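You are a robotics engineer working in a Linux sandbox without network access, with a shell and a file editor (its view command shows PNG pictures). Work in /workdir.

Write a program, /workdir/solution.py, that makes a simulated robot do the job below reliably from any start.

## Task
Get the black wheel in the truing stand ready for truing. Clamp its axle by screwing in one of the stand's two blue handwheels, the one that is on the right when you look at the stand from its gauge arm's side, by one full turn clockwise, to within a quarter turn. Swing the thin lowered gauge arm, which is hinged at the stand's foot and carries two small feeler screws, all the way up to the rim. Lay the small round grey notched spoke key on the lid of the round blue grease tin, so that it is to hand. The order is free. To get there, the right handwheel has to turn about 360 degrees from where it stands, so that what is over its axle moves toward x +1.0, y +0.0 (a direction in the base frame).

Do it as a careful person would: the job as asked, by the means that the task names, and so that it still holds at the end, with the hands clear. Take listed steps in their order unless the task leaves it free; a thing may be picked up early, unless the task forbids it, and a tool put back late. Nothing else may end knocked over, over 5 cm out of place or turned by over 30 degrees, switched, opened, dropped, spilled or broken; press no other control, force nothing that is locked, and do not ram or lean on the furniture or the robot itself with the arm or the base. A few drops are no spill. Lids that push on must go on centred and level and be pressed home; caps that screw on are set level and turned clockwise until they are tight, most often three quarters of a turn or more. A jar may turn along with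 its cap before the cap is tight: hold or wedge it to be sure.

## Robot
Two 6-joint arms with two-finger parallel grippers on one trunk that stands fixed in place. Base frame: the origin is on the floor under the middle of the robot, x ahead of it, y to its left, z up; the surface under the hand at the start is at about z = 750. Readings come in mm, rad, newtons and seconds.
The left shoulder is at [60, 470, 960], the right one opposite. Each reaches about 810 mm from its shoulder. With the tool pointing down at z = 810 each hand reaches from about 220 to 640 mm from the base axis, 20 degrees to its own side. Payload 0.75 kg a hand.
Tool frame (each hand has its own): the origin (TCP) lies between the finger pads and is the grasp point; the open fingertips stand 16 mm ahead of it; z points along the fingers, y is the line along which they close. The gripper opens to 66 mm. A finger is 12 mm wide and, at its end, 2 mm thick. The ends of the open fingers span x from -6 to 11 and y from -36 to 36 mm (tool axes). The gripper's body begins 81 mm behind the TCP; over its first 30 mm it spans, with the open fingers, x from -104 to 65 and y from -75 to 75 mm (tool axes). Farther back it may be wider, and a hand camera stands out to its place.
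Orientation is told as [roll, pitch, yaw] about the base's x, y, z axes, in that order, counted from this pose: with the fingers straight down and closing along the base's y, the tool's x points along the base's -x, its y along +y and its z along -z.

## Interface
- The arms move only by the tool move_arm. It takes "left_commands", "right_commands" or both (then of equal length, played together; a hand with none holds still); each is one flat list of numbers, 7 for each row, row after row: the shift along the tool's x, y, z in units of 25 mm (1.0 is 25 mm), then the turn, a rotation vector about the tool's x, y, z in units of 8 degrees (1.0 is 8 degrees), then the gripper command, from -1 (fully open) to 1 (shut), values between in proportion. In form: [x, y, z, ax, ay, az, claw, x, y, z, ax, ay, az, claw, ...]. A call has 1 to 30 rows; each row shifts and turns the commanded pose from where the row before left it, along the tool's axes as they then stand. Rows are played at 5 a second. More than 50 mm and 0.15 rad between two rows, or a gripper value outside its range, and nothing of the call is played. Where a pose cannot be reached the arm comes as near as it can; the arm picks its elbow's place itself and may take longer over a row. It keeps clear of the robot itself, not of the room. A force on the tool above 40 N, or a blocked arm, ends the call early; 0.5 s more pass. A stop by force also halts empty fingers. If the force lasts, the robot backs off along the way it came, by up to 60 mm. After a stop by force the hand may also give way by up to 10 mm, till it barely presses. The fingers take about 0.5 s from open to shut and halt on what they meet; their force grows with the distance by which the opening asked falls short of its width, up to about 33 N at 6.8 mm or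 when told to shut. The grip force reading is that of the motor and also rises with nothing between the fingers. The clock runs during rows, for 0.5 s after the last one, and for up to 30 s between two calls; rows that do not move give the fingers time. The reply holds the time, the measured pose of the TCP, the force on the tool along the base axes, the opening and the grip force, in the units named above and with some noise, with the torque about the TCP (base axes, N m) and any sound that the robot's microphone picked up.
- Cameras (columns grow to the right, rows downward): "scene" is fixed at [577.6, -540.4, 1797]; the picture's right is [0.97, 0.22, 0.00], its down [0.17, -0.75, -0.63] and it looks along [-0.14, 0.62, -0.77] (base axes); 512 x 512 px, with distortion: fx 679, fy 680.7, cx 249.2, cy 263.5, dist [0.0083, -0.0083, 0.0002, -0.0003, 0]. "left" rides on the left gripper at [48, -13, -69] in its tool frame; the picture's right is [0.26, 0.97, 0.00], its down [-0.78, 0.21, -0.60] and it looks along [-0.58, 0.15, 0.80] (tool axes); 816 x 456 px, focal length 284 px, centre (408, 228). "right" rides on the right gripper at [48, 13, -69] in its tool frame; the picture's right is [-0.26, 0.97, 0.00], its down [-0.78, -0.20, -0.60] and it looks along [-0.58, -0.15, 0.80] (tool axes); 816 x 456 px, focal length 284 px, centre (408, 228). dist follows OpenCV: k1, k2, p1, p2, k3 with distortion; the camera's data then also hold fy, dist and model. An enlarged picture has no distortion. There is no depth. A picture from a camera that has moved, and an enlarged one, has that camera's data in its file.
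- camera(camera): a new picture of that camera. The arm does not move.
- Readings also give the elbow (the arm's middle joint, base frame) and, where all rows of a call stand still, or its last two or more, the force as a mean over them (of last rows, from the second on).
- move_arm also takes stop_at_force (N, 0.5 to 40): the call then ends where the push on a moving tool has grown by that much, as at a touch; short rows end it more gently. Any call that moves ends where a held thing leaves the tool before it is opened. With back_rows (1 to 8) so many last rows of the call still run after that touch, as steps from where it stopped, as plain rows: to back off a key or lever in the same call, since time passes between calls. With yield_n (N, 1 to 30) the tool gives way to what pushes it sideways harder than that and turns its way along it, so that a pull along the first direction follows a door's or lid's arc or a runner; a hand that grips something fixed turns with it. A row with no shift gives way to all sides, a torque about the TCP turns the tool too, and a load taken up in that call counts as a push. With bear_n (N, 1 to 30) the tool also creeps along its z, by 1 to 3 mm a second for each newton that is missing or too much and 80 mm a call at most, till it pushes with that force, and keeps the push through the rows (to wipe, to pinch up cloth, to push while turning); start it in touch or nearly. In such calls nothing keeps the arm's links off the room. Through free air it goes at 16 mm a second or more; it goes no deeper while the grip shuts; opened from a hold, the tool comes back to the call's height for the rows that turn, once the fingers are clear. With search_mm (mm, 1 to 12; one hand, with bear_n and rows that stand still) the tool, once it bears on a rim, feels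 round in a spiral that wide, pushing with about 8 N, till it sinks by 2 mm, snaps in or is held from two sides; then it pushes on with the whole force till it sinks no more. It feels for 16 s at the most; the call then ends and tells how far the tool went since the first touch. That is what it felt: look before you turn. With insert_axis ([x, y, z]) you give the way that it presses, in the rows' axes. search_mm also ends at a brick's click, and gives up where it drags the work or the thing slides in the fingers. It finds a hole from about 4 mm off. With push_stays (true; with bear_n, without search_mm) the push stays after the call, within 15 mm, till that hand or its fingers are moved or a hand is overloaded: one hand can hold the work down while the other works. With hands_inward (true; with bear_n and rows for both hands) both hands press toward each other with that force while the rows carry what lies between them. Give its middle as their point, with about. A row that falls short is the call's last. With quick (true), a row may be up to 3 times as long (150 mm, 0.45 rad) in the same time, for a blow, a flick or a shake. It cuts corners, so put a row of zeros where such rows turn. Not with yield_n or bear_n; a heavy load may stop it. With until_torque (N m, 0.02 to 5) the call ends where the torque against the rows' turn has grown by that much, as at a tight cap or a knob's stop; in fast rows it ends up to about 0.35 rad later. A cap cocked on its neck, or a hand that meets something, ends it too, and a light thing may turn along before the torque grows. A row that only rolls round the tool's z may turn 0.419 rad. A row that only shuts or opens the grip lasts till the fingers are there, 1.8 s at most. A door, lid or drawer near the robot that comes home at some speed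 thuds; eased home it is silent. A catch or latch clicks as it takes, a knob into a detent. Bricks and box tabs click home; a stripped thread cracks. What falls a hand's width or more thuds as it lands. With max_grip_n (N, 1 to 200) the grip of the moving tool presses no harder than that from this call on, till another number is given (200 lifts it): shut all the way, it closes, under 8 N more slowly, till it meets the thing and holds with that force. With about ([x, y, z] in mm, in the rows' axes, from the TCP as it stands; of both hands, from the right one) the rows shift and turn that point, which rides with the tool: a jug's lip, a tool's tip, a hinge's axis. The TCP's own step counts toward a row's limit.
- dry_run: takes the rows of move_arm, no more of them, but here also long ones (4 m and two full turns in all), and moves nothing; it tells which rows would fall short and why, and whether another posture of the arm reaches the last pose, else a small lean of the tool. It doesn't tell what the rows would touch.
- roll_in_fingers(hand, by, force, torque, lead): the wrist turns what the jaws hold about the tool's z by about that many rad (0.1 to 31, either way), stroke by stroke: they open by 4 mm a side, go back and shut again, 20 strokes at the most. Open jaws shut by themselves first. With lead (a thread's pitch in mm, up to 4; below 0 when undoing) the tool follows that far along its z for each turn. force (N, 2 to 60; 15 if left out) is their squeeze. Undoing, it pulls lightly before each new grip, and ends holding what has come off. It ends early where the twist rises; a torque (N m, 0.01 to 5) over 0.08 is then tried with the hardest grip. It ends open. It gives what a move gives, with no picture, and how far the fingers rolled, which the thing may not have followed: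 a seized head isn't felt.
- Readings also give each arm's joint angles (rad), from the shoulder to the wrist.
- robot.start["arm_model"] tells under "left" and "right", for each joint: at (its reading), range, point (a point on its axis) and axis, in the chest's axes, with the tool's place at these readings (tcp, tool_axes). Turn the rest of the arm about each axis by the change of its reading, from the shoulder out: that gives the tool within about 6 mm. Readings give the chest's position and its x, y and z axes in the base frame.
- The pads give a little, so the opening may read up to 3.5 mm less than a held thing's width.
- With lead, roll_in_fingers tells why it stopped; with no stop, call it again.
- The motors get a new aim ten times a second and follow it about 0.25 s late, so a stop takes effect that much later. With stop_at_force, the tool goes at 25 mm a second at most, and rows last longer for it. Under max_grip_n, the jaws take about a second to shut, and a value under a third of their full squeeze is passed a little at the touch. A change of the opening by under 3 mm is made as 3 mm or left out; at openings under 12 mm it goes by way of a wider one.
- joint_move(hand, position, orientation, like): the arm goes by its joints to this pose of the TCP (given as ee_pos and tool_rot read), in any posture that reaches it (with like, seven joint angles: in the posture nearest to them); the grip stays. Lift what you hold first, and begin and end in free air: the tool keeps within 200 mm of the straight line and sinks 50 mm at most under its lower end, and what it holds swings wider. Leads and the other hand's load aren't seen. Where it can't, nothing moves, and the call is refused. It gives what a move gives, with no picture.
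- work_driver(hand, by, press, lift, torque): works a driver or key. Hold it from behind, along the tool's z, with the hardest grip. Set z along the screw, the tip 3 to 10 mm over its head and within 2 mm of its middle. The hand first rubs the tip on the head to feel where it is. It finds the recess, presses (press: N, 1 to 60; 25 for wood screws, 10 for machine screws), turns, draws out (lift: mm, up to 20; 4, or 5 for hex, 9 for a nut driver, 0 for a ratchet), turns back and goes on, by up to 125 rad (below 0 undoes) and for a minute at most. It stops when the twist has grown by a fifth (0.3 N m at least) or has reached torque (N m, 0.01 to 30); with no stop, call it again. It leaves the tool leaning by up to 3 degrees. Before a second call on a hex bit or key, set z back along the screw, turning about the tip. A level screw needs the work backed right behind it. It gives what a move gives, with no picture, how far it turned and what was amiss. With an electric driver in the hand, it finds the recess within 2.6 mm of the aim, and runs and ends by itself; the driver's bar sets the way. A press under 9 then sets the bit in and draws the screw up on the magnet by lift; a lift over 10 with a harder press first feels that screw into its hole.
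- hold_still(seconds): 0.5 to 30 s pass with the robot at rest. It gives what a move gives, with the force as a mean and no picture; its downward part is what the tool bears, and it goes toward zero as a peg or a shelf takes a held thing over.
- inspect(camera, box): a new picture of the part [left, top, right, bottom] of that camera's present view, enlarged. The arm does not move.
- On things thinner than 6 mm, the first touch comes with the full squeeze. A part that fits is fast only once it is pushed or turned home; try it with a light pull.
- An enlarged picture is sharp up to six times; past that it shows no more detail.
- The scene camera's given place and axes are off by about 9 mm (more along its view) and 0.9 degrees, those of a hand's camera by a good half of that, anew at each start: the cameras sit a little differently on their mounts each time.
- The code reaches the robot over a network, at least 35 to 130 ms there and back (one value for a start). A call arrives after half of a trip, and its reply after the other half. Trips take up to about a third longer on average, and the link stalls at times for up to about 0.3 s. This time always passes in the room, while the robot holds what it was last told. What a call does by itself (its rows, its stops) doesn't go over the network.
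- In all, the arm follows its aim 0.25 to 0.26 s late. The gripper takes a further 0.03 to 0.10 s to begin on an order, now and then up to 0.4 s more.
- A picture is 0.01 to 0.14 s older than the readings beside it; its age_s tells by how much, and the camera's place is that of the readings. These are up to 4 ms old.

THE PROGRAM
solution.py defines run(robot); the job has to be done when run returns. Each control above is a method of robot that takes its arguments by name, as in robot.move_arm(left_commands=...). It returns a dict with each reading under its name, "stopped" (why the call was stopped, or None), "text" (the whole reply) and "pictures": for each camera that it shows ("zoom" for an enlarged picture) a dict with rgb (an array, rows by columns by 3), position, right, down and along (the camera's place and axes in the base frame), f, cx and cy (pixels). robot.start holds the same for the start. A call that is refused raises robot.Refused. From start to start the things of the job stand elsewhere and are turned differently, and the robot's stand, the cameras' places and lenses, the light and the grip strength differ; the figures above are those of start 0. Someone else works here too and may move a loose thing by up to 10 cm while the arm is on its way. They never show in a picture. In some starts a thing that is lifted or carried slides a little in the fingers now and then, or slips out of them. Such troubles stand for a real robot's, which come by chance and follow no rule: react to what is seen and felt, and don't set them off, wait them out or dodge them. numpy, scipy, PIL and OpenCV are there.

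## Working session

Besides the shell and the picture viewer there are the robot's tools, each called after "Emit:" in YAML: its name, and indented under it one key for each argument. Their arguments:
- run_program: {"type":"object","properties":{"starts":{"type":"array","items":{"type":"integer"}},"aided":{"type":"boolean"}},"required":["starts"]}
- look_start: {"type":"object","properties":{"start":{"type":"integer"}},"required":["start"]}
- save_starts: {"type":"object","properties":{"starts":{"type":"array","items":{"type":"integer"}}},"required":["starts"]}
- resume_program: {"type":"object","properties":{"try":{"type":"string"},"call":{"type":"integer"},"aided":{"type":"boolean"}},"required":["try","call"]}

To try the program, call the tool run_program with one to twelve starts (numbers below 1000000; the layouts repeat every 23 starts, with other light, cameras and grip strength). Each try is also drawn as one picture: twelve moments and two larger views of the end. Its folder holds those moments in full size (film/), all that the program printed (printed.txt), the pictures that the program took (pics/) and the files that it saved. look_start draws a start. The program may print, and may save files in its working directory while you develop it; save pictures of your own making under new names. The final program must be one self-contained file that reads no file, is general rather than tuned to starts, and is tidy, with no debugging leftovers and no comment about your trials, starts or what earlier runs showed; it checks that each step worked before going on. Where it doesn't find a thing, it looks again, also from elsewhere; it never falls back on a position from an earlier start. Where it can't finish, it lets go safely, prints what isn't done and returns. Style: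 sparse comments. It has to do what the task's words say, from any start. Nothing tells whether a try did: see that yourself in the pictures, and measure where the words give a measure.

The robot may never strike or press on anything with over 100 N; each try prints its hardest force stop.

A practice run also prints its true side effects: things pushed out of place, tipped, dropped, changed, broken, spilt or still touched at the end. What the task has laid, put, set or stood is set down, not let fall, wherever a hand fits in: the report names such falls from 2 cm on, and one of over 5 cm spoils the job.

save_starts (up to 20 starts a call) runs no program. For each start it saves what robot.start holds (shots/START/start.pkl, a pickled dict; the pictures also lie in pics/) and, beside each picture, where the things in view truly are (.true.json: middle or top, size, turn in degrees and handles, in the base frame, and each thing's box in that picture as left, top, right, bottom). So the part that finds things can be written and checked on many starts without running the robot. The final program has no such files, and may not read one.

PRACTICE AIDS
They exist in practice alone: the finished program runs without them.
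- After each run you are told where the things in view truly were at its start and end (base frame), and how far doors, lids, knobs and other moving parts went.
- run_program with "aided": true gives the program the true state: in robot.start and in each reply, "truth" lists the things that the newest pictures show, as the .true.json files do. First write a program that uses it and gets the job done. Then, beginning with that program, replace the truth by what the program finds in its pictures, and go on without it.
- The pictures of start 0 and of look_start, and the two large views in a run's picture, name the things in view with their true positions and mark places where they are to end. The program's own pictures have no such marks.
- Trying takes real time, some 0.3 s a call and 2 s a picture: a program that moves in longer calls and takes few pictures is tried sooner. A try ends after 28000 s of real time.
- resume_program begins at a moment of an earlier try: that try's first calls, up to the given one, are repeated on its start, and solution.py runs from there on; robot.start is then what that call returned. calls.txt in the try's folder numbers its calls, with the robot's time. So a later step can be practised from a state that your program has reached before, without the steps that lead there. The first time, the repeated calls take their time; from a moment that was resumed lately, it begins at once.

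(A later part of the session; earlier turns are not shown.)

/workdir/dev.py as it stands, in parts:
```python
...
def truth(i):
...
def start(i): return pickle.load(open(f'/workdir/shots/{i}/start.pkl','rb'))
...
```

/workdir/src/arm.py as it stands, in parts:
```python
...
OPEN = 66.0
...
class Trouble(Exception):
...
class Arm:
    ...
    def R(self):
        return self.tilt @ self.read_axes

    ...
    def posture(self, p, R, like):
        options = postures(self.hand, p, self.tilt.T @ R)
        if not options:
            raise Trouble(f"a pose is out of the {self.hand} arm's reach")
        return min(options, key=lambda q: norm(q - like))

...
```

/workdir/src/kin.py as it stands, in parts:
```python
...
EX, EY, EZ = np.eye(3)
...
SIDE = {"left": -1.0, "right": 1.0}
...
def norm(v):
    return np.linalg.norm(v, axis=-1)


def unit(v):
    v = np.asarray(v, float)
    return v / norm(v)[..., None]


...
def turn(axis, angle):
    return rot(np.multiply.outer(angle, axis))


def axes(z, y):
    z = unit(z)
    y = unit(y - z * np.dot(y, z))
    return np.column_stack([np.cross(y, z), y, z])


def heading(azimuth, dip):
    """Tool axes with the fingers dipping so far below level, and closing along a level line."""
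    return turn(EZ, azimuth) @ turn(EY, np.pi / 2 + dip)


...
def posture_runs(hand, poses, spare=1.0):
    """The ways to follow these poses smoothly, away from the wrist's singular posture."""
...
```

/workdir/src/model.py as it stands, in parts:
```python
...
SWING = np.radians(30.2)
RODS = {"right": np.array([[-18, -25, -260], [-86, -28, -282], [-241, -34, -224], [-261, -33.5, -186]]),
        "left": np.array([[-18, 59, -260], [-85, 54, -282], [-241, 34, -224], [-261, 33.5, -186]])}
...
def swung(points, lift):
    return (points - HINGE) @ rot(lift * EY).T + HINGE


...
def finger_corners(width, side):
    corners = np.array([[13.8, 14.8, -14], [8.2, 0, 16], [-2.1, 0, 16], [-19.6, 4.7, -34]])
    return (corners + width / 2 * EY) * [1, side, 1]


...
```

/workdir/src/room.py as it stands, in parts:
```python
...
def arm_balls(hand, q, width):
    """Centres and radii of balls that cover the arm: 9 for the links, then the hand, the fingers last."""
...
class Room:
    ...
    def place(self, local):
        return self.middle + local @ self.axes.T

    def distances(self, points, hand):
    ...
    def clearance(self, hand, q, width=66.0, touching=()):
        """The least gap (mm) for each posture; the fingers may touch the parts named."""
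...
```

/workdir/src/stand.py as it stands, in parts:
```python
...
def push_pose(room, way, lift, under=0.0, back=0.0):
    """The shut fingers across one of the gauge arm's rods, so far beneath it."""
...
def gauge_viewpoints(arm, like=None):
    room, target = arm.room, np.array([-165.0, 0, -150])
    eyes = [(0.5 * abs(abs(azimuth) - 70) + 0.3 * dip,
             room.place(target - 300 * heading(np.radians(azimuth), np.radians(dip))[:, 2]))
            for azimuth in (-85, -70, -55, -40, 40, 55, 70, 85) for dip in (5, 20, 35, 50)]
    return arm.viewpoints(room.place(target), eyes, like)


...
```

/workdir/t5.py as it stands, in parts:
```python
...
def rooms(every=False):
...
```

```bash
cd /workdir && cat src/stand.py src/main.py; cat t5.py t6.py build.py
```

```text
from arm import *

PINCH_POINT, PINCH_OPENING = np.array([2.0, 0, 2]), 42.0
LOBE_ANGLE = 2 * np.pi / LOBES


def locate_stand(arm):
    """Looks at the stand and corrects its place and the hand's axes. Gives the view, or None."""
    room, view, fits = arm.room, arm.look(), []
    body = Rigid(stand_shape(room.lift).placed(room.axes, room.middle), arm.p)
    for shift, angle in ((5, 0.025), (13, 0.05)):
        fits.append(search_rigid(view, body, [shift] * 3 + [angle] * 3))
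        if fits[-1][1] > 0.65:
            break
    x, support = max(fits, key=lambda fit: fit[1])
    dev_view("stand", view, body(x), middle=room.middle, yaw=room.yaw, lift=room.lift, tcp=arm.p, tilt=arm.tilt, R=arm.R, x=x)  # DEV
    dev_note("stand fit", x[:3], np.degrees(x[3:]), support, edge_support(view, body(x))[1], len(fits))  # DEV
    if support < 0.4:
        return None
    room.middle = room.middle + arm.accept(view, x)
    dev_note("  middle", room.middle, "tilt", np.degrees(rotvec(arm.tilt)))  # DEV
    return view


def pinch_pose(room, grasp, turned=0.0, back=0.0):
    """The fingers astride the handwheel's rim; angles run from the gauge arm's side up over the top."""
    first, skew, flip = grasp
    spin = turn(EY, first + turned)
    R = room.axes @ spin @ turn(EZ, skew) @ axes(EX, flip * EY)
    return room.place(RIGHT_WHEEL - WHEEL_RADIUS * spin[:, 0]) - R @ (PINCH_POINT + back * EZ), R


def plan_stroke(room):
    """The grasp for the longest clear stroke, that stroke's angle, and the posture in front of the grasp."""
    for angle in np.radians([62, 53, 46, 38, 30]):
        stations = [(0, 65), (0, 30)] + [(s * angle, 0) for s in np.linspace(0, 1, 6)] + [(angle, 25), (angle, 50)]
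        plans = []
        for grasp in product(np.radians(np.arange(-45, 91, 5)), np.radians([0, 6]), (1, -1)):
            for run in posture_runs("right", [pinch_pose(room, grasp, *station) for station in stations]):
                gap = room.clearance("right", run, PINCH_OPENING, touching=("handwheel", "posts")).min()
                ease = 15 * min(np.abs(run[:, 4]).min(), 0.7) + 25 * min(run[:, 2].min(), 1.0)
                if gap > 30:
                    plans.append((min(gap, 42) + ease - 100 * grasp[1] - 2 * norm(run[0, 3:]), grasp, angle, run[0]))
        if plans:
            return max(plans, key=lambda plan: plan[0])[1:]
    raise Trouble("the handwheel is out of reach")


def handwheel_viewpoints(arm, like):
    hub = arm.room.place(RIGHT_WHEEL)
    eyes = [(-0.6 * skew, hub - 200 * arm.room.axes @ turn(EY, np.radians(angle)) @ turn(EZ, np.radians(skew)) @ EX)
            for angle in range(-80, 121, 20) for skew in (42, 52, 62)]
    return arm.viewpoints(hub, eyes, like)


def handwheel_phase(arm):
    """The angle of the handwheel's lobes, or None where they can't be made out."""
    room, view, fits = arm.room, locate_stand(arm), []
    if view is None:
        return None
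    for phase in np.arange(12) * LOBE_ANGLE / 12:
        body = Rigid(handwheel_shape(phase).placed(room.axes, room.middle), room.place(RIGHT_WHEEL))
        x, support = fit_edges(view, body, np.zeros(6), [3, 3, 3, 0.04, 0.04, 0.04], (4, 3, 2, 1.5, 1, 1))
        fits.append((support, phase - x[3:] @ room.axes[:, 1]))
        if support == max(fits)[0]: dev_shape = body(x)  # DEV
    support, phase = max(fits)
    dev_view("phase", view, dev_shape)  # DEV
    dev_note("phase", np.degrees(phase), np.array([100 * f[0] for f in fits]).round())  # DEV
    return phase if support > max(0.4, 1.3 * min(fits)[0]) else None


def pinch_angle(arm):
    u, _, w = (arm.p + arm.R @ PINCH_POINT - arm.room.place(RIGHT_WHEEL)) @ arm.room.axes
    return np.arctan2(w, -u)


def stroke(arm, grasp, angle, push):
    """Pinches the handwheel's rim and turns it by about the angle. Gives how far the pinch went round."""
    room = arm.room
    arm.opening = PINCH_OPENING
    arm.line_to(*pinch_pose(room, grasp, 0, 25))
    arm.line_to(*pinch_pose(room, grasp), within=3.5, tries=2)
    moved = 0.0
    if 7 < arm.grip(0) < 18:
        before, off = pinch_angle(arm), arm.p - pinch_pose(room, grasp)[0]
        turns = np.linspace(0, angle, int(abs(angle) / 0.1) + 2)[1:]
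        poses = [pinch_pose(room, grasp, turned) for turned in turns]
        pushes = [push * room.axes @ turn(EY, grasp[0] + turned) @ EZ for turned in turns]
        arm.trace([(p + off, R) for p, R in poses], pushes)
        moved = pinch_angle(arm) - before
        arm.relax()
    arm.grip(PINCH_OPENING)
    arm.line(arm.p - 50 * arm.R[:, 2])
    arm.opening = OPEN
    return moved


class Handwheel:
    """Keeps count of the turn: the arm's readings give it roughly, the lobes exactly."""

    def __init__(self, arm):
        self.arm = arm
        self.turned, self.unseen, self.phase = 0.0, 0.0, None

    def measure(self, viewpoints):
        phase = self.arm.observe(viewpoints, handwheel_phase)
        if phase is None:
            raise Trouble("the handwheel can't be made out")
        if self.phase is not None:
            error = (self.phase - phase - self.unseen + LOBE_ANGLE / 2) % LOBE_ANGLE - LOBE_ANGLE / 2
            self.turned += self.unseen + error
            dev_note("turned", np.degrees(self.turned), "moved", np.degrees(self.unseen), "error", np.degrees(error))  # DEV
        self.phase, self.unseen = phase, 0.0

    def screw_in(self):
        arm, room, push = self.arm, self.arm.room, 2.5
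        grasp, angle, ready = plan_stroke(room)
        dev_note("stroke plan", np.degrees(grasp[:2]), grasp[2], np.degrees(angle), ready)  # DEV
        self.measure(handwheel_viewpoints(arm, ready))
        for _ in range(16):
            wanted, before = min(angle, 2 * np.pi - self.turned), self.turned
            if wanted < np.radians(12):
                return
            arm.travel(arm.posture(*pinch_pose(room, grasp, 0, 65), ready))
            if locate_stand(arm) is None:
                raise Trouble("the handwheel is not where it was")
            self.unseen = stroke(arm, grasp, wanted, push)
            self.measure(handwheel_viewpoints(arm, ready))
            push = np.clip(push + 6 * (wanted - (self.turned - before)), 0, 7)
        raise Trouble(f"the handwheel turned by only {np.degrees(self.turned):.0f} degrees")


def push_pose(room, way, lift, under=0.0, back=0.0):
    """The shut fingers across one of the gauge arm's rods, so far beneath it."""
    rod, azimuth, dip = way
    a, b = swung(RODS[rod][1:3], lift)
    up = unit(np.cross(EY, b - a))
    R = room.axes.T @ heading(room.yaw + azimuth, dip)
    edges = np.array([finger_corners(0, side)[ends] for side in (1, -1) for ends in ([1, 0], [2, 3])])
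    tip, root = np.moveaxis((edges + 14 * EZ) @ R.T, 1, 0)
    cut = tip + (root - tip) * (tip[:, 1] / (tip[:, 1] - root[:, 1]))[:, None]
    point = a + 0.7 * (b - a) - up * (under + 2.2 + (cut @ up).max())
    return room.place(point + R[:, 2] * (14 - back)), room.axes @ R


def plan_push(room):
    """The hand and the way to push the gauge arm up, and the posture in front of it."""
    plans, lift = [], room.lift
    stations = [(lift, 22, 75), (lift, 22, 35), (lift, 22, 0), ((lift + SWING) / 2, 0, 0), (SWING, -5, 0), (SWING, 20, 70)]
    for hand, rod, azimuth, dip in product(SIDE, RODS, np.radians(np.arange(50, 111, 10)), np.radians([8, 16, 24, 32, 40])):
        way = rod, SIDE[rod] * azimuth, dip
        for run in posture_runs(hand, [push_pose(room, way, *station) for station in stations]):
            gaps = []
            for station, q in zip(stations, run):
                room.lift = station[0]
                gaps.append(room.clearance(hand, q, OPEN * (station[2] > 70), touching=("rods", "wheel"))[0])
            room.lift = lift
            if min(gaps) > 12:
                ease = 15 * min(np.abs(run[:, 4]).min(), 0.7) + 25 * min(run[:, 2].min(), 1.0)
                plans.append((min(*gaps, 40) + ease - 20 * dip - 12 * abs(azimuth - np.pi / 2), hand, way, run[0]))
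                dev_gap = gaps  # DEV
    if not plans:
        raise Trouble("the gauge arm is out of reach")
    return max(plans, key=lambda plan: plan[0])[1:]


def gauge_viewpoints(arm, like=None):
    room, target = arm.room, np.array([-165.0, 0, -150])
    eyes = [(0.5 * abs(abs(azimuth) - 70) + 0.3 * dip,
             room.place(target - 300 * heading(np.radians(azimuth), np.radians(dip))[:, 2]))
            for azimuth in (-85, -70, -55, -40, 40, 55, 70, 85) for dip in (5, 20, 35, 50)]
    return arm.viewpoints(room.place(target), eyes, like)


def gauge_lift(arm):
    """How far the gauge arm stands above its lowered place, or None where it can't be made out."""
    room, view = arm.room, locate_stand(arm)
    if view is None:
        return None

    def fit(lift):
        body = Rigid(stand_shape(lift).placed(room.axes, room.middle), room.place(swung(FEELERS, lift).mean(0)))
        x, support = fit_edges(view, body, np.zeros(6), [3, 3, 3, 0.02, 0.02, 0.02], (3, 2, 1.5, 1, 1))
        own, seen = edge_support(view, gauge_shape(lift).placed(room.axes, room.middle).placed(*body.motion(x)))
        return support, own * (seen > 0.3), lift

    best = max(fit(lift) for lift in np.radians(np.arange(-3, 34, 1.5)))
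    fits = np.array([fit(lift) for lift in best[2] + np.radians(np.arange(-1.5, 1.6, 0.25))])
    weights = np.exp((fits[:, 0] - fits[:, 0].max()) / 0.01)
    _, support, lift = weights @ fits / weights.sum()
    dev_view("gauge", view, stand_shape(lift).placed(room.axes, room.middle))  # DEV
    dev_note("gauge at", 30.2 - np.degrees(lift), support, (fits[:, 0] * 100).round())  # DEV
    if support < 0.4:
        return None
    room.lift = lift
    return lift


def raise_gauge(arms):
    room = arms["right"].room
    for beyond_stop in (4, 8, 12, 16):
        hand, way, ready = plan_push(room)
        dev_note("push plan", hand, way[0], np.degrees(way[1:]), ready)  # DEV
        arm = arms[hand]
        if beyond_stop == 4 and arm.observe(gauge_viewpoints(arm, ready), gauge_lift) is None:
            raise Trouble("the gauge arm can't be made out")
        arm.travel(arm.posture(*push_pose(room, way, room.lift, 22, 75), ready))
        locate_stand(arm)
        arm.grip(0)
        arm.line_to(*push_pose(room, way, room.lift, 22, 45), within=4)
        arm.line_to(*push_pose(room, way, room.lift, 22), within=4)
        lifts = np.linspace(room.lift, SWING, int((SWING - room.lift) / 0.05) + 2)
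        poses = [push_pose(room, way, room.lift, 10)] + [push_pose(room, way, lift) for lift in lifts]
        poses += [push_pose(room, way, SWING, -under) for under in np.linspace(0, beyond_stop, 4)[1:]]
        arm.trace(poses, [3 * unit(poses[-1][0] - poses[-2][0])] * len(poses))
        room.lift = SWING
        arm.trace([push_pose(room, way, SWING, under, back) for under, back in ((5, 0), (12, 0), (20, 10), (20, 40), (20, 70))])
        arm.opening = OPEN
        if arm.observe(gauge_viewpoints(arm), gauge_lift) is None:
            raise Trouble("the gauge arm can't be made out")
        if room.lift > SWING - np.radians(0.8):
            return arm
    raise Trouble("the gauge arm is not all the way up")
from stand import *


def run(robot):
    middle, yaw, support = find_stand(View(robot.start["pictures"]["scene"]))
    room = Room(middle, yaw)
    arms = {hand: Arm(robot, hand, room) for hand in SIDE}
    turn_handwheel(arms["right"])
from dev import *
import builtins,time; import itertools; builtins.groupby=itertools.groupby; builtins.product=itertools.product
builtins.dev_note=lambda *a:None; builtins.dev_reply=lambda *a:None; builtins.dev_view=lambda *a,**k:None
from arm import *
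class Fake:
    def __init__(s,st): s.start=st
def rooms(every=False):
    seen=set()
    for i in range(23):
        T=truth(i); k=tuple(T['c'].round())
        if k in seen and not every: continue
        seen.add(k); r=Room(T['c'],T['yaw']); r.tin=T['tin']*[1,1,0]+750*EZ; s=start(i); s.setdefault('stopped',None)
        arms={h:Arm(Fake(s),h,r) for h in SIDE}
        yield i,r,arms
from t5 import *
from stand import *
for i,r,A in rooms(True):
    t=time.time()
    try: h,way,q=plan_push(r)
    except Trouble as e: print(i,e); continue
    vp=gauge_viewpoints(A[h],q)
    g=[r.clearance(h,q)[0]]
    for st in [(0,22,0),(SWING/2,0,0),(SWING,-5,0),(SWING,20,70)]:
        r.lift=st[0]; g.append(r.clearance(h,A[h].posture(*push_pose(r,way,*st),q),0,touching=('rods','wheel'))[0])
    print(i,h,way[0],np.degrees(way[1:]),q,vp[0],np.round(g),round(time.time()-t,1))
print(push_pose(r,way,0)[0],push_pose(r,way,0,20)[0],r.place(RODS[way[0]]))
import sys,re
final='final' in sys.argv
mods=['kin','vision','model','detect','room']+([] if final else ['devlog'])+['arm']+[a for a in sys.argv[1:] if a!='final']
out=[]
for m in mods:
    s=open(f'/workdir/src/{m}.py').read()
    s=re.sub(r'^(from \w+ import \*|import cv2|import numpy as np|from scipy.spatial.transform import Rotation)\n','',s,flags=re.M)
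    if final: s=re.sub(r'^.*# DEV\n','',s,flags=re.M)
    out.append(s.strip('\n'))
head=open('/workdir/src/head.txt').read()
open('/workdir/solution.py','w').write(head+'\n\n\n'.join(out)+'\n')
```

View /workdir/start0/pics/000_scene.png

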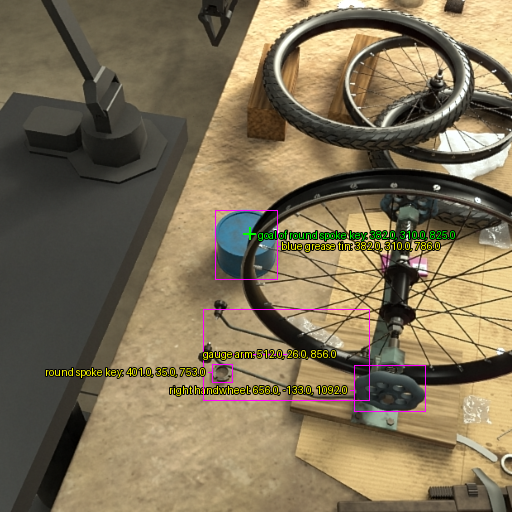

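```bash
cd /workdir && ls runs runs/016* && cat dev.py | head -60; nproc; free -g
```

```text
runs:
002_start1
004_start0
004_start17
005_start0
005_start13
005_start17
006_start0
007_start0
008_start0
009_start0
010_start0
011_start0
012_start0
013_start0
013_start10
013_start30
013_start7
014_start0
014_start5
015_start1
015_start3
015_start5
016_start0
016_start5

runs/016_start0:
calls.txt
dev.txt
film
film.png
joints.pkl
pics
printed.txt
solution.py
v01_stand.jpg
v01_stand.pkl
v02_phase.jpg
v02_phase.pkl
v03_stand.jpg
v03_stand.pkl
v04_stand.jpg
v04_stand.pkl
v05_phase.jpg
v05_phase.pkl
v06_stand.jpg
v06_stand.pkl
v07_stand.jpg
v07_stand.pkl
v08_phase.jpg
v08_phase.pkl
v09_stand.jpg
v09_stand.pkl
v10_stand.jpg
v10_stand.pkl
v11_phase.jpg
v11_phase.pkl

runs/016_start5:
calls.txt
dev.txt
film
film.png
joints.pkl
pics
printed.txt
solution.py
v01_stand.jpg
v01_stand.pkl
v02_phase.jpg
v02_phase.pkl
v03_stand.jpg
v03_stand.pkl
v04_stand.jpg
v04_stand.pkl
v05_phase.jpg
v05_phase.pkl
v06_stand.jpg
v06_stand.pkl
v07_stand.jpg
v07_stand.pkl
v08_phase.jpg
v08_phase.pkl
v09_stand.jpg
v09_stand.pkl
v10_stand.jpg
v10_stand.pkl
v11_phase.jpg
v11_phase.pkl
import sys,json,pickle,glob,os
sys.path.insert(0,'/workdir/src')
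import numpy as np, cv2
from PIL import Image
np.set_printoptions(precision=2,suppress=True,linewidth=200)
def loadpic(f):
    p=json.load(open(f.replace('.png','.json')))
    p={k:(np.array(v) if isinstance(v,list) else v) for k,v in p.items()}
    p['rgb']=np.array(Image.open(f).convert('RGB')); return p
def truth(i):
    i=i%23
    T={}
    for c in ['scene','left','right']:
        for t in json.load(open(f'/workdir/shots/{i}/pics/000_{c}.true.json'))['things']: T.setdefault(t['name'],t)
    h=T['right handwheel']; a=np.array(h['axis']); yaw=0. if abs(a[0])<.1 else -np.pi/4
    v=np.array([-np.sin(yaw),np.cos(yaw),0])
    c=np.array(h['centre'])+139.6*v; c[2]=1098.4
    return dict(c=c,yaw=yaw,key=np.array(T['round spoke key']['centre']),tin=np.array(T['blue grease tin']['centre']),keyyaw=T['round spoke key']['yaw'])
def start(i): return pickle.load(open(f'/workdir/shots/{i}/start.pkl','rb'))
def grid(ims,out,cols=3):
    h=max(i.shape[0] for i in ims);w=max(i.shape[1] for i in ims);rows=(len(ims)+cols-1)//cols
    W=np.zeros((h*rows,w*cols,3),np.uint8)
    for k,i in enumerate(ims):
        if i.ndim==2: i=np.dstack([i]*3)
        W[k//cols*h:k//cols*h+i.shape[0],k%cols*w:k%cols*w+i.shape[1]]=i
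    Image.fromarray(W).save(out)
def draw(view,shape,col=(0,255,0),im=None,k=1):
    from vision import image_outline
    if im is None: im=cv2.resize(view.rgb,None,fx=k,fy=k,interpolation=cv2.INTER_CUBIC)
    _,uv,n,w=image_outline(view,shape)
    for p,q in zip(uv,n):
        if np.abs(p).max()>3000: continue
        t=np.array([-q[1],q[0]])*2; p=(p+.5)*k-.5
        cv2.line(im,tuple(((p-t)*16).astype(int)),tuple(((p+t)*16).astype(int)),col,1,cv2.LINE_AA,4)
    return im
def joint_fit(items,g,keys,widths=(5,4,3,2,2,1.5,1.5,1,1),gs=3.):
    """items: dicts view, make(g,x)->shape, x, sigma"""
    from vision import image_outline,edge_strength
    g=dict(g); g0=dict(g); K=len(keys)
    for width in widths:
        N=K+sum(len(i['x']) for i in items); H=np.zeros((N,N)); b=np.zeros(N); o=K
        for it in items:
            v=it['view']; x=it['x']; P,uv,n,w=image_outline(v,it['make'](g,x)); w=w*v.sees(uv)
            def col(gg,xx,e):
                P2=image_outline(v,it['make'](gg,xx))[1]
                if len(P2)!=len(uv): return np.zeros(len(uv))
                d=((P2-uv)*n).sum(1)/e
                return np.where(np.abs(P2-uv).max(1)<1,d,0)
            J=np.zeros((len(uv),N))
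            for k,key in enumerate(keys): J[:,k]=col({**g,key:g[key]+1e-3},x,1e-3)
            for k in range(len(x)):
                e=it['sigma'][k]*1e-4; xx=x.copy(); xx[k]+=e; J[:,o+k]=col(g,xx,e)
            wd=width*it.get('k',1)
            off,st=edge_strength(v,uv,n,int(2.5*wd)+1); be=st*np.exp(-.5*(off/wd)**2); tot=be.sum(1); sh=be@off/(tot+1e-6)
            ww=w*tot/(tot+.6)/(1+wd**2)
            H+=J.T@(J*ww[:,None]); b+=J.T@(ww*sh)
            s=np.array(it['sigma'])**-2.; H[o:o+len(x),o:o+len(x)]+=np.diag(s); b[o:o+len(x)]+=s*(it.setdefault('x0',x.copy())-x); o+=len(x)
        H[:K,:K]+=np.eye(K)/gs**2; b[:K]+=np.array([g0[k]-g[k] for k in keys])/gs**2
        d=np.linalg.solve(H,b); o=K
        for k,key in enumerate(keys): g[key]+=d[k]
2
               total        used        free      shared  buff/cache   available
Mem:               3           0           3           0           0           3
Swap:              0           0           0
```

```bash
cd /workdir && cat > t6b.py <<'EOF'
from t5 import *
from stand import *
from collections import Counter
def why(room,hand,q,width,touching):
    centres, radii = arm_balls(hand, q, width)
    parts = room.distances(centres, hand)
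    parts["mounts"][:, :3] = np.inf
    for name in touching: parts[name][:, -10:] = np.inf
    g={k:(v-radii).min() for k,v in parts.items()}
    k=min(g,key=g.get); return k,g[k],int((parts[k]-radii).argmin())
for i,r,A in rooms(True):
  if i in (0,4,5,7,10,16):
    print('layout',i,r.middle,r.yaw,r.tin)
    lift=0
    stations = [(lift, 22, 75), (lift, 22, 35), (lift, 22, 0), ((lift + SWING) / 2, 0, 0), (SWING, -5, 0), (SWING, 20, 70)]
    for hand,rod in product(SIDE,RODS):
        res=[]
        for az,dip,flip in product(range(-20,131,10),(0,8,16,24,32,40,50),(0,1)):
            way=rod,SIDE[rod]*np.radians(az),np.radians(dip)
            if abs(az)<25: continue
            poses=[push_pose(r,way,*s) for s in stations]
            if flip: poses=[(p,R@turn(EZ,np.pi)) for p,R in poses]
            for run in posture_runs(hand,poses):
                ws=[]
                for s,q in zip(stations,run):
                    r.lift=s[0]; ws.append(why(r,hand,q,OPEN*(s[2]>70),("rods","wheel"))+(s,))
                r.lift=0
                w=min(ws,key=lambda w:w[1]); res.append((round(w[1]),az,dip,flip,w[0],w[2],np.round(w[3],1).tolist()))
        res.sort(key=lambda x:-x[0])
        print('  ',hand,rod,len(res),res[:3])
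EOF
python3 t6b.py
```

```text
layout 0 [ 656.     6.6 1098.4] 0.0 [382. 310. 750.]
   left right 0 []
   left left 150 [(19, 90, 16, 0, 'table', 13, [0, 22, 0]), (19, 90, 16, 0, 'table', 13, [0, 22, 0]), (19, 100, 24, 0, 'clutter', 21, [0, 22, 0])]
   right right 122 [(5, 60, 8, 0, 'table', 13, [0, 22, 0]), (5, 70, 8, 0, 'table', 13, [0, 22, 0]), (4, 70, 16, 0, 'feelers', 12, [0.5, -5.0, 0.0])]
   right left 0 []
layout 4 [ 656.     6.6 1098.4] 0.0 [434. 253. 750.]
   left right 0 []
   left left 150 [(11, 110, 32, 0, 'feelers', 12, [0.5, -5.0, 0.0]), (11, 110, 32, 0, 'feelers', 12, [0.5, -5.0, 0.0]), (8, 120, 32, 0, 'clutter', 21, [0, 22, 0])]
   right right 122 [(5, 60, 8, 0, 'table', 13, [0, 22, 0]), (5, 70, 8, 0, 'table', 13, [0, 22, 0]), (4, 70, 16, 0, 'feelers', 12, [0.5, -5.0, 0.0])]
   right left 0 []
layout 5 [ 468.71 -459.29 1098.4 ] -0.7853981633974483 [511. -11. 750.]
   left right 0 []
   left left 0 []
   right right 80 [(4, 120, 32, 0, 'feelers', 12, [0.5, -5.0, 0.0]), (2, 110, 32, 0, 'feelers', 12, [0.5, -5.0, 0.0]), (-4, 110, 32, 1, 'feelers', 13, [0.5, -5.0, 0.0])]
   right left 13 [(-9, 30, 16, 1, 'feelers', 13, [0.3, 0.0, 0.0]), (-17, 30, 24, 1, 'feelers', 13, [0.3, 0.0, 0.0]), (-17, 40, 32, 1, 'feelers', 13, [0.5, -5.0, 0.0])]
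layout 7 [ 656.    56.6 1098.4] 0.0 [406. 292. 750.]
   left right 0 []
   left left 159 [(11, 110, 32, 0, 'feelers', 12, [0.5, -5.0, 0.0]), (11, 110, 32, 0, 'feelers', 12, [0.5, -5.0, 0.0]), (8, 110, 24, 0, 'clutter', 21, [0, 22, 0])]
   right right 99 [(5, 60, 8, 0, 'table', 13, [0, 22, 0]), (5, 70, 8, 0, 'table', 13, [0, 22, 0]), (4, 70, 16, 0, 'feelers', 12, [0.5, -5.0, 0.0])]
   right left 0 []
layout 10 [ 706.   -43.4 1098.4] 0.0 [458. 164. 750.]
   left right 0 []
   left left 75 [(-10, 30, 16, 0, 'tin', 21, [0, 22, 0]), (-10, 30, 16, 1, 'tin', 14, [0, 22, 0]), (-13, 70, 40, 0, 'tin', 13, [0, 22, 0])]
   right right 113 [(5, 60, 8, 0, 'table', 13, [0, 22, 0]), (5, 70, 8, 0, 'table', 13, [0, 22, 0]), (4, 70, 16, 0, 'feelers', 12, [0.5, -5.0, 0.0])]
   right left 0 []
layout 16 [ 656.   -43.4 1098.4] 0.0 [421. 172. 750.]
   left right 0 []
   left left 119 [(0, 110, 32, 0, 'tin', 13, [0, 22, 35]), (0, 110, 32, 0, 'tin', 13, [0, 22, 35]), (-1, 100, 40, 0, 'tin', 13, [0, 22, 35])]
   right right 150 [(5, 60, 8, 0, 'table', 13, [0, 22, 0]), (5, 70, 8, 0, 'table', 13, [0, 22, 0]), (4, 70, 16, 0, 'feelers', 12, [0.5, -5.0, 0.0])]
   right left 0 []
```

```bash
cd /workdir && cat > t6b.py <<'EOF'
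from t5 import *
from stand import *
def why(room,hand,q,width,touching):
    centres, radii = arm_balls(hand, q, width)
    parts = room.distances(centres, hand)
    parts["mounts"][:, :3] = np.inf
    for name in touching: parts[name][:, -10:] = np.inf
    names=list(parts); g=np.array([(parts[k]-radii).min(1) for k in names])
    return g.min(0),np.array(names)[g.argmin(0)]
def push_pose(room, way, lift, under=0.0, back=0.0, depth=6):
    rod, along, azimuth, dip, roll = way
    a, b = swung(RODS[rod][1:3], lift)
    up = unit(np.cross(EY, b - a))
    R = room.axes.T @ heading(room.yaw + azimuth, dip) @ turn(EZ,roll)
    edges = np.array([finger_corners(0, side)[ends] for side in (1, -1) for ends in ([1, 0], [2, 3])])
    tip, root = np.moveaxis((edges + depth * EZ) @ R.T, 1, 0)
    cut = tip + (root - tip) * (tip[:, 1] / (tip[:, 1] - root[:, 1]))[:, None]
    point = a + along * (b - a) - up * (under + 2.2 + (cut @ up).max())
    return room.place(point + R[:, 2] * (depth - back)), room.axes @ R
for i,r,A in rooms(True):
  if i in (0,5,10,16):
    print('layout',i,r.middle,r.yaw,r.tin)
    lift=0
    stations = [(lift, 18, 70), (lift, 18, 35), (lift, 18, 0), ((lift + SWING) / 2, 0, 0), (SWING, -5, 0), (SWING, 20, 70)]
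    for hand,rod in (('right','right'),('left','left')):
        W=[];Q=[]
        for al,az,dip,roll in product((.7,.85),range(40,121,10),(8,16,24,32),range(-150,181,30)):
            way=rod,al,SIDE[rod]*np.radians(az),np.radians(dip),np.radians(roll)
            for run in posture_runs(hand,[push_pose(r,way,*s) for s in stations]):
                W.append((al,az,dip,roll));Q.append(run)
        if not Q: continue
        Q=np.array(Q);G=[];N=[]
        for k,s in enumerate(stations):
            r.lift=s[0]; g,n=why(r,hand,Q[:,k],0,("rods","wheel"));G.append(g);N.append(n)
        r.lift=0;G=np.array(G);N=np.array(N)
        print('  ',hand,rod,len(Q))
        for j in np.argsort(-G.min(0))[:8]: print('     ',W[j],G[:,j].round(),N[G[:,j].argmin(),j],Q[j,2].round(1))
EOF
time python3 t6b.py
```

```text
layout 0 [ 656.     6.6 1098.4] 0.0 [382. 310. 750.]
   right right 851
      (0.85, 40, 8, 30) [27. 34. 26. 23. 29. 75.] feelers [ 1.   0.8  1.9  0.3 -1.   0.4]
      (0.85, 60, 8, 30) [28. 33. 28. 22. 27. 29.] feelers [ 0.8  0.8  1.9 -0.3 -1.   0.7]
      (0.85, 70, 8, -60) [24. 28. 25. 23. 22. 35.] feelers [ 0.7  0.8  1.8 -0.6 -1.  -0.8]
      (0.85, 50, 8, 30) [38. 33. 27. 22. 28. 51.] feelers [ 0.9  0.8  1.9  0.  -0.9  0.5]
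      (0.85, 40, 8, -30) [27. 33. 23. 21. 23. 72.] feelers [ 1.   0.8  1.9  0.3 -1.  -0.7]
      (0.85, 60, 8, 0) [27. 26. 21. 27. 32. 43.] feelers [ 0.8  0.8  1.9 -0.3 -1.   0.1]
      (0.85, 50, 8, -30) [39. 34. 21. 23. 23. 63.] feelers [ 0.9  0.8  1.9  0.  -0.9 -0.5]
      (0.85, 60, 8, -30) [31. 34. 21. 26. 24. 42.] feelers [ 0.8  0.8  1.9 -0.3 -1.  -0.4]
   left left 969
      (0.85, 100, 16, 0) [35. 38. 36. 35. 33. 65.] feelers [ 0.5  0.8  1.6  1.6  1.1 -2.4]
      (0.85, 100, 16, 0) [35. 38. 36. 35. 33. 65.] feelers [ 0.5  0.8  1.6 -1.5 -1.1  0.8]
      (0.85, 110, 24, 0) [43. 36. 33. 33. 30. 56.] feelers [ 0.5  0.9  1.4  1.3  1.2 -2.2]
      (0.85, 110, 24, 0) [43. 36. 33. 33. 30. 56.] feelers [ 0.5  0.9  1.4 -1.8 -1.2  0.9]
      (0.85, 100, 24, 0) [43. 48. 34. 31. 29. 57.] feelers [ 0.5  0.8  1.6 -1.6 -1.   0.9]
      (0.85, 100, 24, 0) [43. 48. 34. 31. 29. 57.] feelers [ 0.5  0.8  1.6  1.5  1.  -2.3]
      (0.85, 90, 24, 0) [30. 46. 30. 29. 28. 59.] feelers [ 0.6  0.7  1.7 -1.4 -0.9  0.8]
      (0.85, 90, 24, 0) [30. 46. 30. 29. 28. 59.] feelers [ 0.6  0.7  1.7  1.7  0.9 -2.4]
layout 5 [ 468.71 -459.29 1098.4 ] -0.7853981633974483 [511. -11. 750.]
   right right 485
      (0.85, 110, 32, 0) [19. 21. 21. 21. 17. 38.] feelers [ 0.1  0.3  2.8 -1.1 -1.   0.1]
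      (0.85, 120, 32, 0) [26. 29. 26. 19. 15. 38.] wheel [ 0.   0.3  2.7 -1.4 -1.   0.2]
      (0.85, 110, 32, -30) [24. 19. 14. 22. 15. 34.] feelers [ 0.1  0.2  2.8 -1.1 -1.  -0.4]
      (0.85, 120, 32, -30) [30. 29. 19. 17. 13. 33.] wheel [-0.   0.3  2.7 -1.4 -1.  -0.3]
      (0.7, 110, 32, 0) [12. 14. 16. 20. 13. 53.] clutter right [-0.   0.3  2.7 -1.2 -1.   0.1]
      (0.7, 120, 32, 0) [15. 21. 10. 17. 13. 30.] clutter [-0.1  0.4  2.6 -1.5 -1.   0.2]
      (0.7, 110, 32, -60) [ 8. 10. 16. 24. 12. 44.] clutter right [-0.   0.4  2.7 -1.2 -1.  -1. ]
      (0.85, 110, 32, 30) [19. 20. 16. 11.  7. 37.] wheel [ 0.1  0.3  2.8  2.   1.  -2.5]
layout 10 [ 706.   -43.4 1098.4] 0.0 [458. 164. 750.]
   right right 852
      (0.85, 40, 8, 30) [39. 34. 26. 23. 29. 75.] feelers [ 0.8  0.8  1.9  0.1 -1.   0.5]
      (0.85, 60, 8, 30) [28. 33. 28. 22. 27. 29.] feelers [ 0.6  0.8  1.8 -0.5 -1.   0.8]
      (0.85, 70, 8, -60) [24. 28. 25. 23. 22. 35.] feelers [ 0.6  0.8  1.8 -0.8 -1.  -0.7]
      (0.85, 50, 8, 30) [38. 33. 27. 22. 28. 51.] feelers [ 0.7  0.8  1.9 -0.2 -1.   0.6]
      (0.85, 40, 8, -30) [38. 33. 23. 21. 23. 72.] feelers [ 0.8  0.8  1.9  0.1 -1.  -0.6]
      (0.85, 60, 8, 0) [27. 26. 21. 27. 32. 43.] feelers [ 0.6  0.8  1.8 -0.5 -1.   0.2]
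      (0.85, 50, 8, -30) [39. 34. 21. 23. 23. 63.] feelers [ 0.7  0.8  1.9 -0.2 -1.  -0.4]
      (0.85, 60, 8, -30) [31. 34. 21. 26. 24. 42.] feelers [ 0.6  0.8  1.8 -0.5 -1.  -0.3]
   left left 559
      (0.85, 70, 32, -30) [32. 14.  8.  8. 12. 53.] feelers [ 0.7  0.8  1.5 -1.4 -0.4  1.6]
      (0.85, 70, 32, -30) [32. 14.  8.  8. 12. 53.] feelers [ 0.7  0.8  1.5  1.8  0.4 -1.6]
      (0.85, 40, 8, 90) [14.  9.  5. 20. 26. 68.] tin [ 0.9  0.8  1.7  0.3 -0.8 -1.7]
      (0.85, 90, 32, 30) [33. 14.  4. 23. 18. 45.] tin [ 0.6  0.9  1.3  1.3  0.8 -2.4]
      (0.85, 90, 32, 30) [33. 14.  4. 23. 18. 45.] tin [ 0.6  0.9  1.3 -1.8 -0.8  0.7]
      (0.85, 70, 32, 60) [35. 17.  1.  9.  7. 47.] tin [ 0.7  0.7  1.5 -1.4 -0.4  0. ]
      (0.85, 40, 8, -90) [10.  5.  0. 16. 21. 71.] tin [ 0.9  0.9  1.7  0.3 -0.9  1.4]
      (0.7, 90, 32, 30) [25. 10.  0. 13. 13. 61.] tin [ 0.6  0.9  1.2  1.3  0.8 -2.4]
layout 16 [ 656.   -43.4 1098.4] 0.0 [421. 172. 750.]
   right right 970
      (0.85, 40, 8, 30) [27. 34. 26. 23. 29. 75.] feelers [ 0.9  0.7  2.   0.2 -1.1  0.4]
      (0.85, 60, 8, 30) [28. 33. 28. 22. 27. 29.] feelers [ 0.7  0.7  2.  -0.4 -1.1  0.7]
      (0.85, 70, 8, -60) [24. 28. 25. 23. 22. 35.] feelers [ 0.6  0.8  1.9 -0.7 -1.1 -0.8]
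      (0.85, 50, 8, 30) [38. 33. 27. 22. 28. 51.] feelers [ 0.8  0.7  2.  -0.1 -1.1  0.5]
      (0.85, 40, 8, -30) [27. 33. 23. 21. 23. 72.] feelers [ 0.9  0.7  2.   0.2 -1.1 -0.6]
      (0.85, 60, 8, 0) [27. 26. 21. 27. 32. 43.] feelers [ 0.7  0.7  2.  -0.4 -1.1  0.1]
      (0.85, 50, 8, -30) [39. 34. 21. 23. 23. 63.] feelers [ 0.8  0.7  2.  -0.1 -1.1 -0.5]
      (0.85, 60, 8, -30) [31. 34. 21. 26. 24. 42.] feelers [ 0.7  0.7  2.  -0.4 -1.1 -0.4]
   left left 808
      (0.85, 40, 16, 30) [24. 13. 14. 22. 22. 67.] tin [ 1.   0.7  1.8  0.4 -0.7 -0.8]
      (0.85, 40, 8, 30) [20. 12. 15. 27. 27. 76.] tin [ 1.   0.8  1.8  0.4 -0.9 -0.7]
      (0.85, 110, 32, 30) [41. 28. 10. 27. 21. 44.] tin [ 0.6  0.9  1.2 -1.9 -1.1  0.7]
      (0.85, 110, 32, 30) [41. 28. 10. 27. 21. 44.] tin [ 0.6  0.9  1.2  1.2  1.1 -2.5]
      (0.85, 110, 32, -60) [32. 16. 11. 16. 10. 38.] feelers [ 0.6  0.9  1.3 -1.9 -1.1  2.2]
      (0.85, 110, 32, -60) [32. 16. 11. 16. 10. 38.] feelers [ 0.6  0.9  1.3  1.2  1.1 -0.9]
      (0.85, 100, 32, 30) [34. 17. 10. 26. 20. 44.] tin [ 0.7  0.8  1.4 -1.8 -0.9  0.6]
      (0.85, 100, 32, 30) [34. 17. 10. 26. 20. 44.] tin [ 0.7  0.8  1.4  1.3  0.9 -2.5]
real	0m33.296s
user	0m32.172s
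sys	0m1.008s
```

```bash
cd /workdir && python3 - <<'EOF'
s=open('src/stand.py').read()
a=s.index('def push_pose'); b=s.index('def gauge_viewpoints')
s=s[:a]+'''def push_pose(room, way, lift, under=0.0, back=0.0):
    """The shut fingers across one of the gauge arm's rods, so far beneath it."""
    rod, azimuth, dip, roll = way
    a, b = swung(RODS[rod][1:3], lift)
    up = unit(np.cross(EY, b - a))
    R = room.axes.T @ heading(room.yaw + azimuth, dip) @ turn(EZ, roll)
    depth = 20 / abs(R[1, 2]) - 16
    edges = np.array([finger_corners(0, side)[ends] for side in (1, -1) for ends in ([1, 0], [2, 3])])
    tip, root = np.moveaxis((edges + depth * EZ) @ R.T, 1, 0)
    cut = tip + (root - tip) * (tip[:, 1] / (tip[:, 1] - root[:, 1]))[:, None]
    point = a + 0.84 * (b - a) - up * (under + 2.2 + (cut @ up).max())
    return room.place(point + R[:, 2] * (depth - back)), room.axes @ R


def plan_push(room):
    """The hand and the way to push the gauge arm up, and the posture in front of it."""
    plans, lift = [], room.lift
    stations = [(lift, 18, 70), (lift, 18, 35), (lift, 18, 0), ((lift + SWING) / 2, 0, 0), (SWING, -5, 0), (SWING, 20, 70)]
    angles = product(np.radians(range(50, 121, 10)), np.radians([8, 16, 24, 32]), np.radians([-30, 0, 30]))
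    for hand, (azimuth, dip, roll) in product(SIDE, angles):
        way = hand, SIDE[hand] * azimuth, dip, roll
        for run in posture_runs(hand, [push_pose(room, way, *station) for station in stations]):
            gaps = []
            for station, q in zip(stations, run):
                room.lift = station[0]
                gaps.append(room.clearance(hand, q, OPEN * (station[2] > 60) * (station[0] < SWING), ("rods", "wheel"))[0])
            room.lift = lift
            if min(gaps) > 10:
                ease = 15 * min(np.abs(run[:, 4]).min(), 0.7) + 25 * min(run[:, 2].min(), 1.0) - norm(run[0, 3:])
                plans.append((min(*gaps, 35) + ease - 12 * dip - 6 * abs(azimuth - np.pi / 2), way, run[0]))
    if not plans:
        raise Trouble("the gauge arm is out of reach")
    return max(plans, key=lambda plan: plan[0])[1:]


'''+s[b:]
open('src/stand.py','w').write(s)
EOF
cat > t6.py <<'EOF'
from t5 import *
from stand import *
for i,r,A in rooms(True):
    t=time.time()
    try: way,q=plan_push(r)
    except Trouble as e: print(i,e); continue
    h=way[0]
    vp=gauge_viewpoints(A[h],q)
    g=[r.clearance(h,q)[0]]
    for st in [(0,18,0),(SWING/2,0,0),(SWING,-5,0),(SWING,20,70)]:
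        r.lift=st[0]; g.append(r.clearance(h,A[h].posture(*push_pose(r,way,*st),q),0,touching=('rods','wheel'))[0])
    print(i,h,np.degrees(way[1:]),q,vp[0],np.round(g),round(time.time()-t,1))
EOF
python3 t6.py
```

```text
0 left [-100.   16.    0.] [ 0.37  0.75  1.68 -1.61 -1.23  0.75] [ 0.18  0.47  1.75 -1.81 -1.53  2.16] [34. 36. 36. 34. 67.] 1.1
1 left [-90.  24.   0.] [ 0.37  0.46  2.14 -1.49 -1.03  0.59] [ 0.06  0.23  2.02 -1.98 -1.49  1.9 ] [36. 31. 30. 29. 60.] 1.1
2 left [-70.  16.   0.] [ 0.49  0.46  2.42 -0.8  -1.11  0.19] [ 0.59  0.05  2.76 -0.   -1.24 -2.05] [35. 28. 31. 32. 70.] 1.1
3 left [-100.   24.    0.] [ 0.59  0.8   1.43 -1.69 -1.    1.04] [ 0.4   0.51  1.66 -1.69 -1.37  2.24] [31. 35. 32. 30. 59.] 1.0
4 right [60.  8. 30.] [ 0.77  0.68  2.13 -0.31 -1.12  0.62] [ 0.63  0.15  2.45 -0.85 -1.02  1.59] [28. 26. 23. 28. 29.] 1.1
5 right [110.  32.   0.] [-0.28  0.06  2.86 -1.56 -0.99  0.27] [-0.34 -0.92  2.33 -2.65 -1.63  2.48] [16. 19. 19. 12. 39.] 0.3
6 left [-100.    8.   30.] [ 0.46  0.87  1.56 -1.45 -1.28  0.19] [ 0.27  0.52  1.77 -1.63 -1.55  2.32] [34. 34. 42. 37. 73.] 1.2
7 right [60.  8. 30.] [ 0.87  0.73  1.99 -0.21 -1.01  0.61] [ 0.8   0.05  1.91 -0.28  0.36 -0.93] [28. 26. 23. 28. 29.] 1.1
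8 left [-100.   24.    0.] [ 0.59  0.8   1.43 -1.69 -1.    1.04] [ 0.4   0.53  1.64 -1.69 -1.36  2.24] [31. 35. 32. 30. 59.] 1.0
9 left [-100.    8.   30.] [ 0.51  0.79  1.77 -1.36 -1.27  0.05] [ 0.29  0.41  2.   -1.61 -1.52  2.19] [34. 34. 42. 37. 73.] 1.1
10 right [60.  8. 30.] [ 0.56  0.69  2.1  -0.54 -1.12  0.7 ] [ 0.11  0.48  1.45 -1.99 -1.63  2.49] [28. 26. 23. 28. 29.] 1.0
11 left [-110.   24.    0.] [ 0.39  0.78  1.46 -1.88 -1.28  0.95] [ 0.17  0.44  1.79 -1.82 -1.54  2.14] [21. 32. 35. 30. 58.] 1.1
12 left [-100.    8.   30.] [ 0.36  0.83  1.66 -1.51 -1.35  0.13] [ 0.16  0.51  1.81 -1.7  -1.62  2.27] [34. 34. 42. 37. 73.] 1.1
13 left [-110.   24.    0.] [ 0.39  0.78  1.46 -1.88 -1.28  0.95] [ 0.19  0.47  1.76 -1.8  -1.52  2.15] [21. 32. 35. 30. 58.] 1.1
14 left [-90.  16.   0.] [ 0.29  0.63  1.95 -1.48 -1.18  0.58] [ 0.05  0.36  1.81 -1.99 -1.53  1.97] [37. 37. 34. 33. 68.] 1.0
15 right [100.  32.   0.] [-0.39  0.05  2.83 -1.52 -0.98  0.31] [-0.91 -0.5   2.39 -2.5  -1.65  1.51] [14. 17. 17. 13. 40.] 0.3
16 right [60.  8. 30.] [ 0.65  0.65  2.25 -0.42 -1.21  0.62] [ 0.18  0.3   1.67 -2.1  -1.48  2.28] [28. 26. 23. 28. 29.] 1.1
17 left [-50.   8. -30.] [ 0.69  0.61  2.39 -0.19 -1.29  0.55] [ 0.42  0.24  2.61 -0.22 -1.43 -2.2 ] [25. 29. 27. 31. 79.] 1.0
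18 right [100.  32.   0.] [ 0.09  0.03  2.87 -1.01 -0.87  0.24] [-0.48 -0.78  2.54 -2.46 -1.34  1.72] [14. 17. 17. 13. 40.] 0.4
19 right [60.  8. 30.] [ 0.77  0.68  2.13 -0.31 -1.12  0.62] [ 0.61  0.15  2.42 -0.88 -1.01  1.63] [28. 26. 23. 28. 29.] 1.1
20 left [-100.   16.    0.] [ 0.57  0.86  1.44 -1.53 -1.1   0.89] [ 0.37  0.59  1.66 -1.56 -1.47  2.36] [28. 36. 36. 34. 67.] 1.0
21 left [-90.  16.   0.] [ 0.61  0.76  1.65 -1.29 -0.96  0.73] [ 0.39  0.51  1.68 -1.69 -1.37  2.22] [42. 37. 34. 33. 68.] 1.0
22 left [-90.  16.   0.] [ 0.46  0.8   1.56 -1.44 -1.05  0.81] [ 0.27  0.56  1.49 -1.9  -1.4   2.15] [42. 37. 34. 33. 68.] 0.9
```

```bash
cd /workdir && cat t4.py; python3 -c "
from dev import *
for i in range(23):
    T=truth(i); print(i,T['c'][:2],T['yaw'].__round__(2),T['key'],T['tin'])
s=start(5); print({k:v for k,v in s.items() if k not in ('pictures','text','arm_model')}); print([ (j['range']) for j in s['arm_model']['right']['joints']] if 'joints' in s['arm_model']['right'] else s['arm_model']['right'])
"
```

```text
from dev import *
from detect import *
import time
lo,hi=np.array([150.,-550]),np.array([700.,550])
for i in range(int(sys.argv[1]),int(sys.argv[2])):
    s=start(i);T=truth(i);v=View(s['pictures']['scene']);t=time.time()
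    c,yaw,sc=find_stand(v); t=time.time()-t
    tc=tin_candidates(v,lo,hi); kc=key_candidates(v,750,lo,hi,8)
    rank=[k for k,(p,_) in enumerate(kc) if np.linalg.norm((p-T['key'])[:2])<50]
    print(i,(c-T['c'])[:2].round(),round(np.degrees(yaw-T['yaw']),1),round(sc,2),'%.0fs'%t,'tin',[(p-T['tin'])[:2].round() for p in tc],'key',rank,[round(float(s),2) for _,s in kc[:4]])
0 [656.    6.6] 0.0 [401.  35. 753.] [382. 310. 786.]
1 [606.   56.6] 0.0 [403.  58. 753.] [265. 271. 786.]
2 [606.   56.6] 0.0 [388. 189. 753.] [390. 364. 786.]
3 [656.  -93.4] 0.0 [291. -60. 753.] [346. 164. 786.]
4 [656.    6.6] 0.0 [272. 208. 753.] [434. 253. 786.]
5 [ 468.71 -459.29] -0.79 [ 374. -242.  753.] [511. -11. 786.]
6 [656.  -43.4] 0.0 [346.  89. 753.] [329. 261. 786.]
7 [656.   56.6] 0.0 [302.  87. 753.] [406. 292. 786.]
8 [656.  -93.4] 0.0 [272. -74. 753.] [337. 150. 786.]
9 [606.  -43.4] 0.0 [386.  96. 753.] [289. 275. 786.]
10 [706.  -43.4] 0.0 [414.  40. 753.] [458. 164. 786.]
11 [656.    6.6] 0.0 [236. 177. 753.] [394. 287. 786.]
12 [656.    6.6] 0.0 [241. 185. 753.] [386. 368. 786.]
13 [656.    6.6] 0.0 [275.  24. 753.] [395. 278. 786.]
14 [656.   56.6] 0.0 [312.  47. 753.] [376. 376. 786.]
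15 [ 504.71 -494.29] -0.79 [ 372. -310.  753.] [ 554. -107.  786.]
16 [656.  -43.4] 0.0 [428.  75. 753.] [421. 172. 786.]
17 [656.   56.6] 0.0 [337. 245. 753.] [451. 325. 786.]
18 [ 504.71 -424.29] -0.79 [ 319. -176.  753.] [532. -28. 786.]
19 [656.    6.6] 0.0 [440.  35. 753.] [393. 211. 786.]
20 [656.  -93.4] 0.0 [260.  35. 753.] [396. 209. 786.]
21 [656.  -93.4] 0.0 [302.  63. 753.] [406. 277. 786.]
22 [706.  -43.4] 0.0 [313.  50. 753.] [469. 304. 786.]
{'stopped': None, 'time_s': 0.0, 'left_ee_pos': [300.6, 470.1, 1158.1], 'left_tool_rot': [0.002, 0.007, 0.002], 'left_wrist_force': [0.0, 0.5, -0.3], 'left_ft_torque': [-0.03, -0.06, -0.02], 'left_width': 65.9, 'left_gripper_force': 0.1, 'left_joint angles': [0.002, -0.335, 0.0, 1.585, -0.002, 1.901, 0.002], 'left_elbow': [16.9, 469.9, 1262.9], 'right_ee_pos': [144.1, -721.0, 1233.6], 'right_tool_rot': [0.014, 0.005, -0.002], 'right_wrist_force': [1.0, 0.9, 0.7], 'right_ft_torque': [0.01, 0.01, 0.01], 'right_width': 65.9, 'right_gripper_force': 0.1, 'right_joint angles': [-1.248, -0.134, 0.0, 1.11, -0.002, 2.18, -1.246], 'right_elbow': [66.0, -487.9, 1265.2], 'chest position': [0.2, 0.1, 959.9], 'chest axes': [[1.0, 0.0002, 0.0], [-0.0002, 1.0, 0.0], [0.0, 0.0, 1.0]]}
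{'at': [-1.24704, -0.13369, 0.0, 1.10951, -0.00244, 2.18044, -1.24686], 'range': [[-3.05433, 3.05433], [-1.81514, 1.22173], [0.0, 0.0], [0.03491, 3.10669], [-3.05433, 3.05433], [-1.8326, 2.19911], [-3.05433, 3.05433]], 'point': [[60.0, -470.0, -48.1], [60.0, -470.0, 0.0], [60.0, -470.0, 0.0], [66.0, -488.0, 305.3], [118.7, -645.0, 417.4], [145.1, -723.6, 473.4], [144.4, -722.2, 368.7]], 'axis': [[0.0, 0.0, 1.0], [0.9481, 0.3181, 0.0], [0.0, 0.0, 0.0], [0.9481, 0.3181, 0.0], [0.2634, -0.7851, 0.5605], [0.9485, 0.3168, -0.002], [-0.0066, 0.0132, -0.9999]], 'slides': [False, False, False, False, False, False, False], 'tcp': [143.8, -720.9, 273.7], 'tool_axes': [[-1.0, 0.0023, 0.0058], [0.0024, 0.9999, 0.0132], [-0.0058, 0.0132, -0.9999]]}
```

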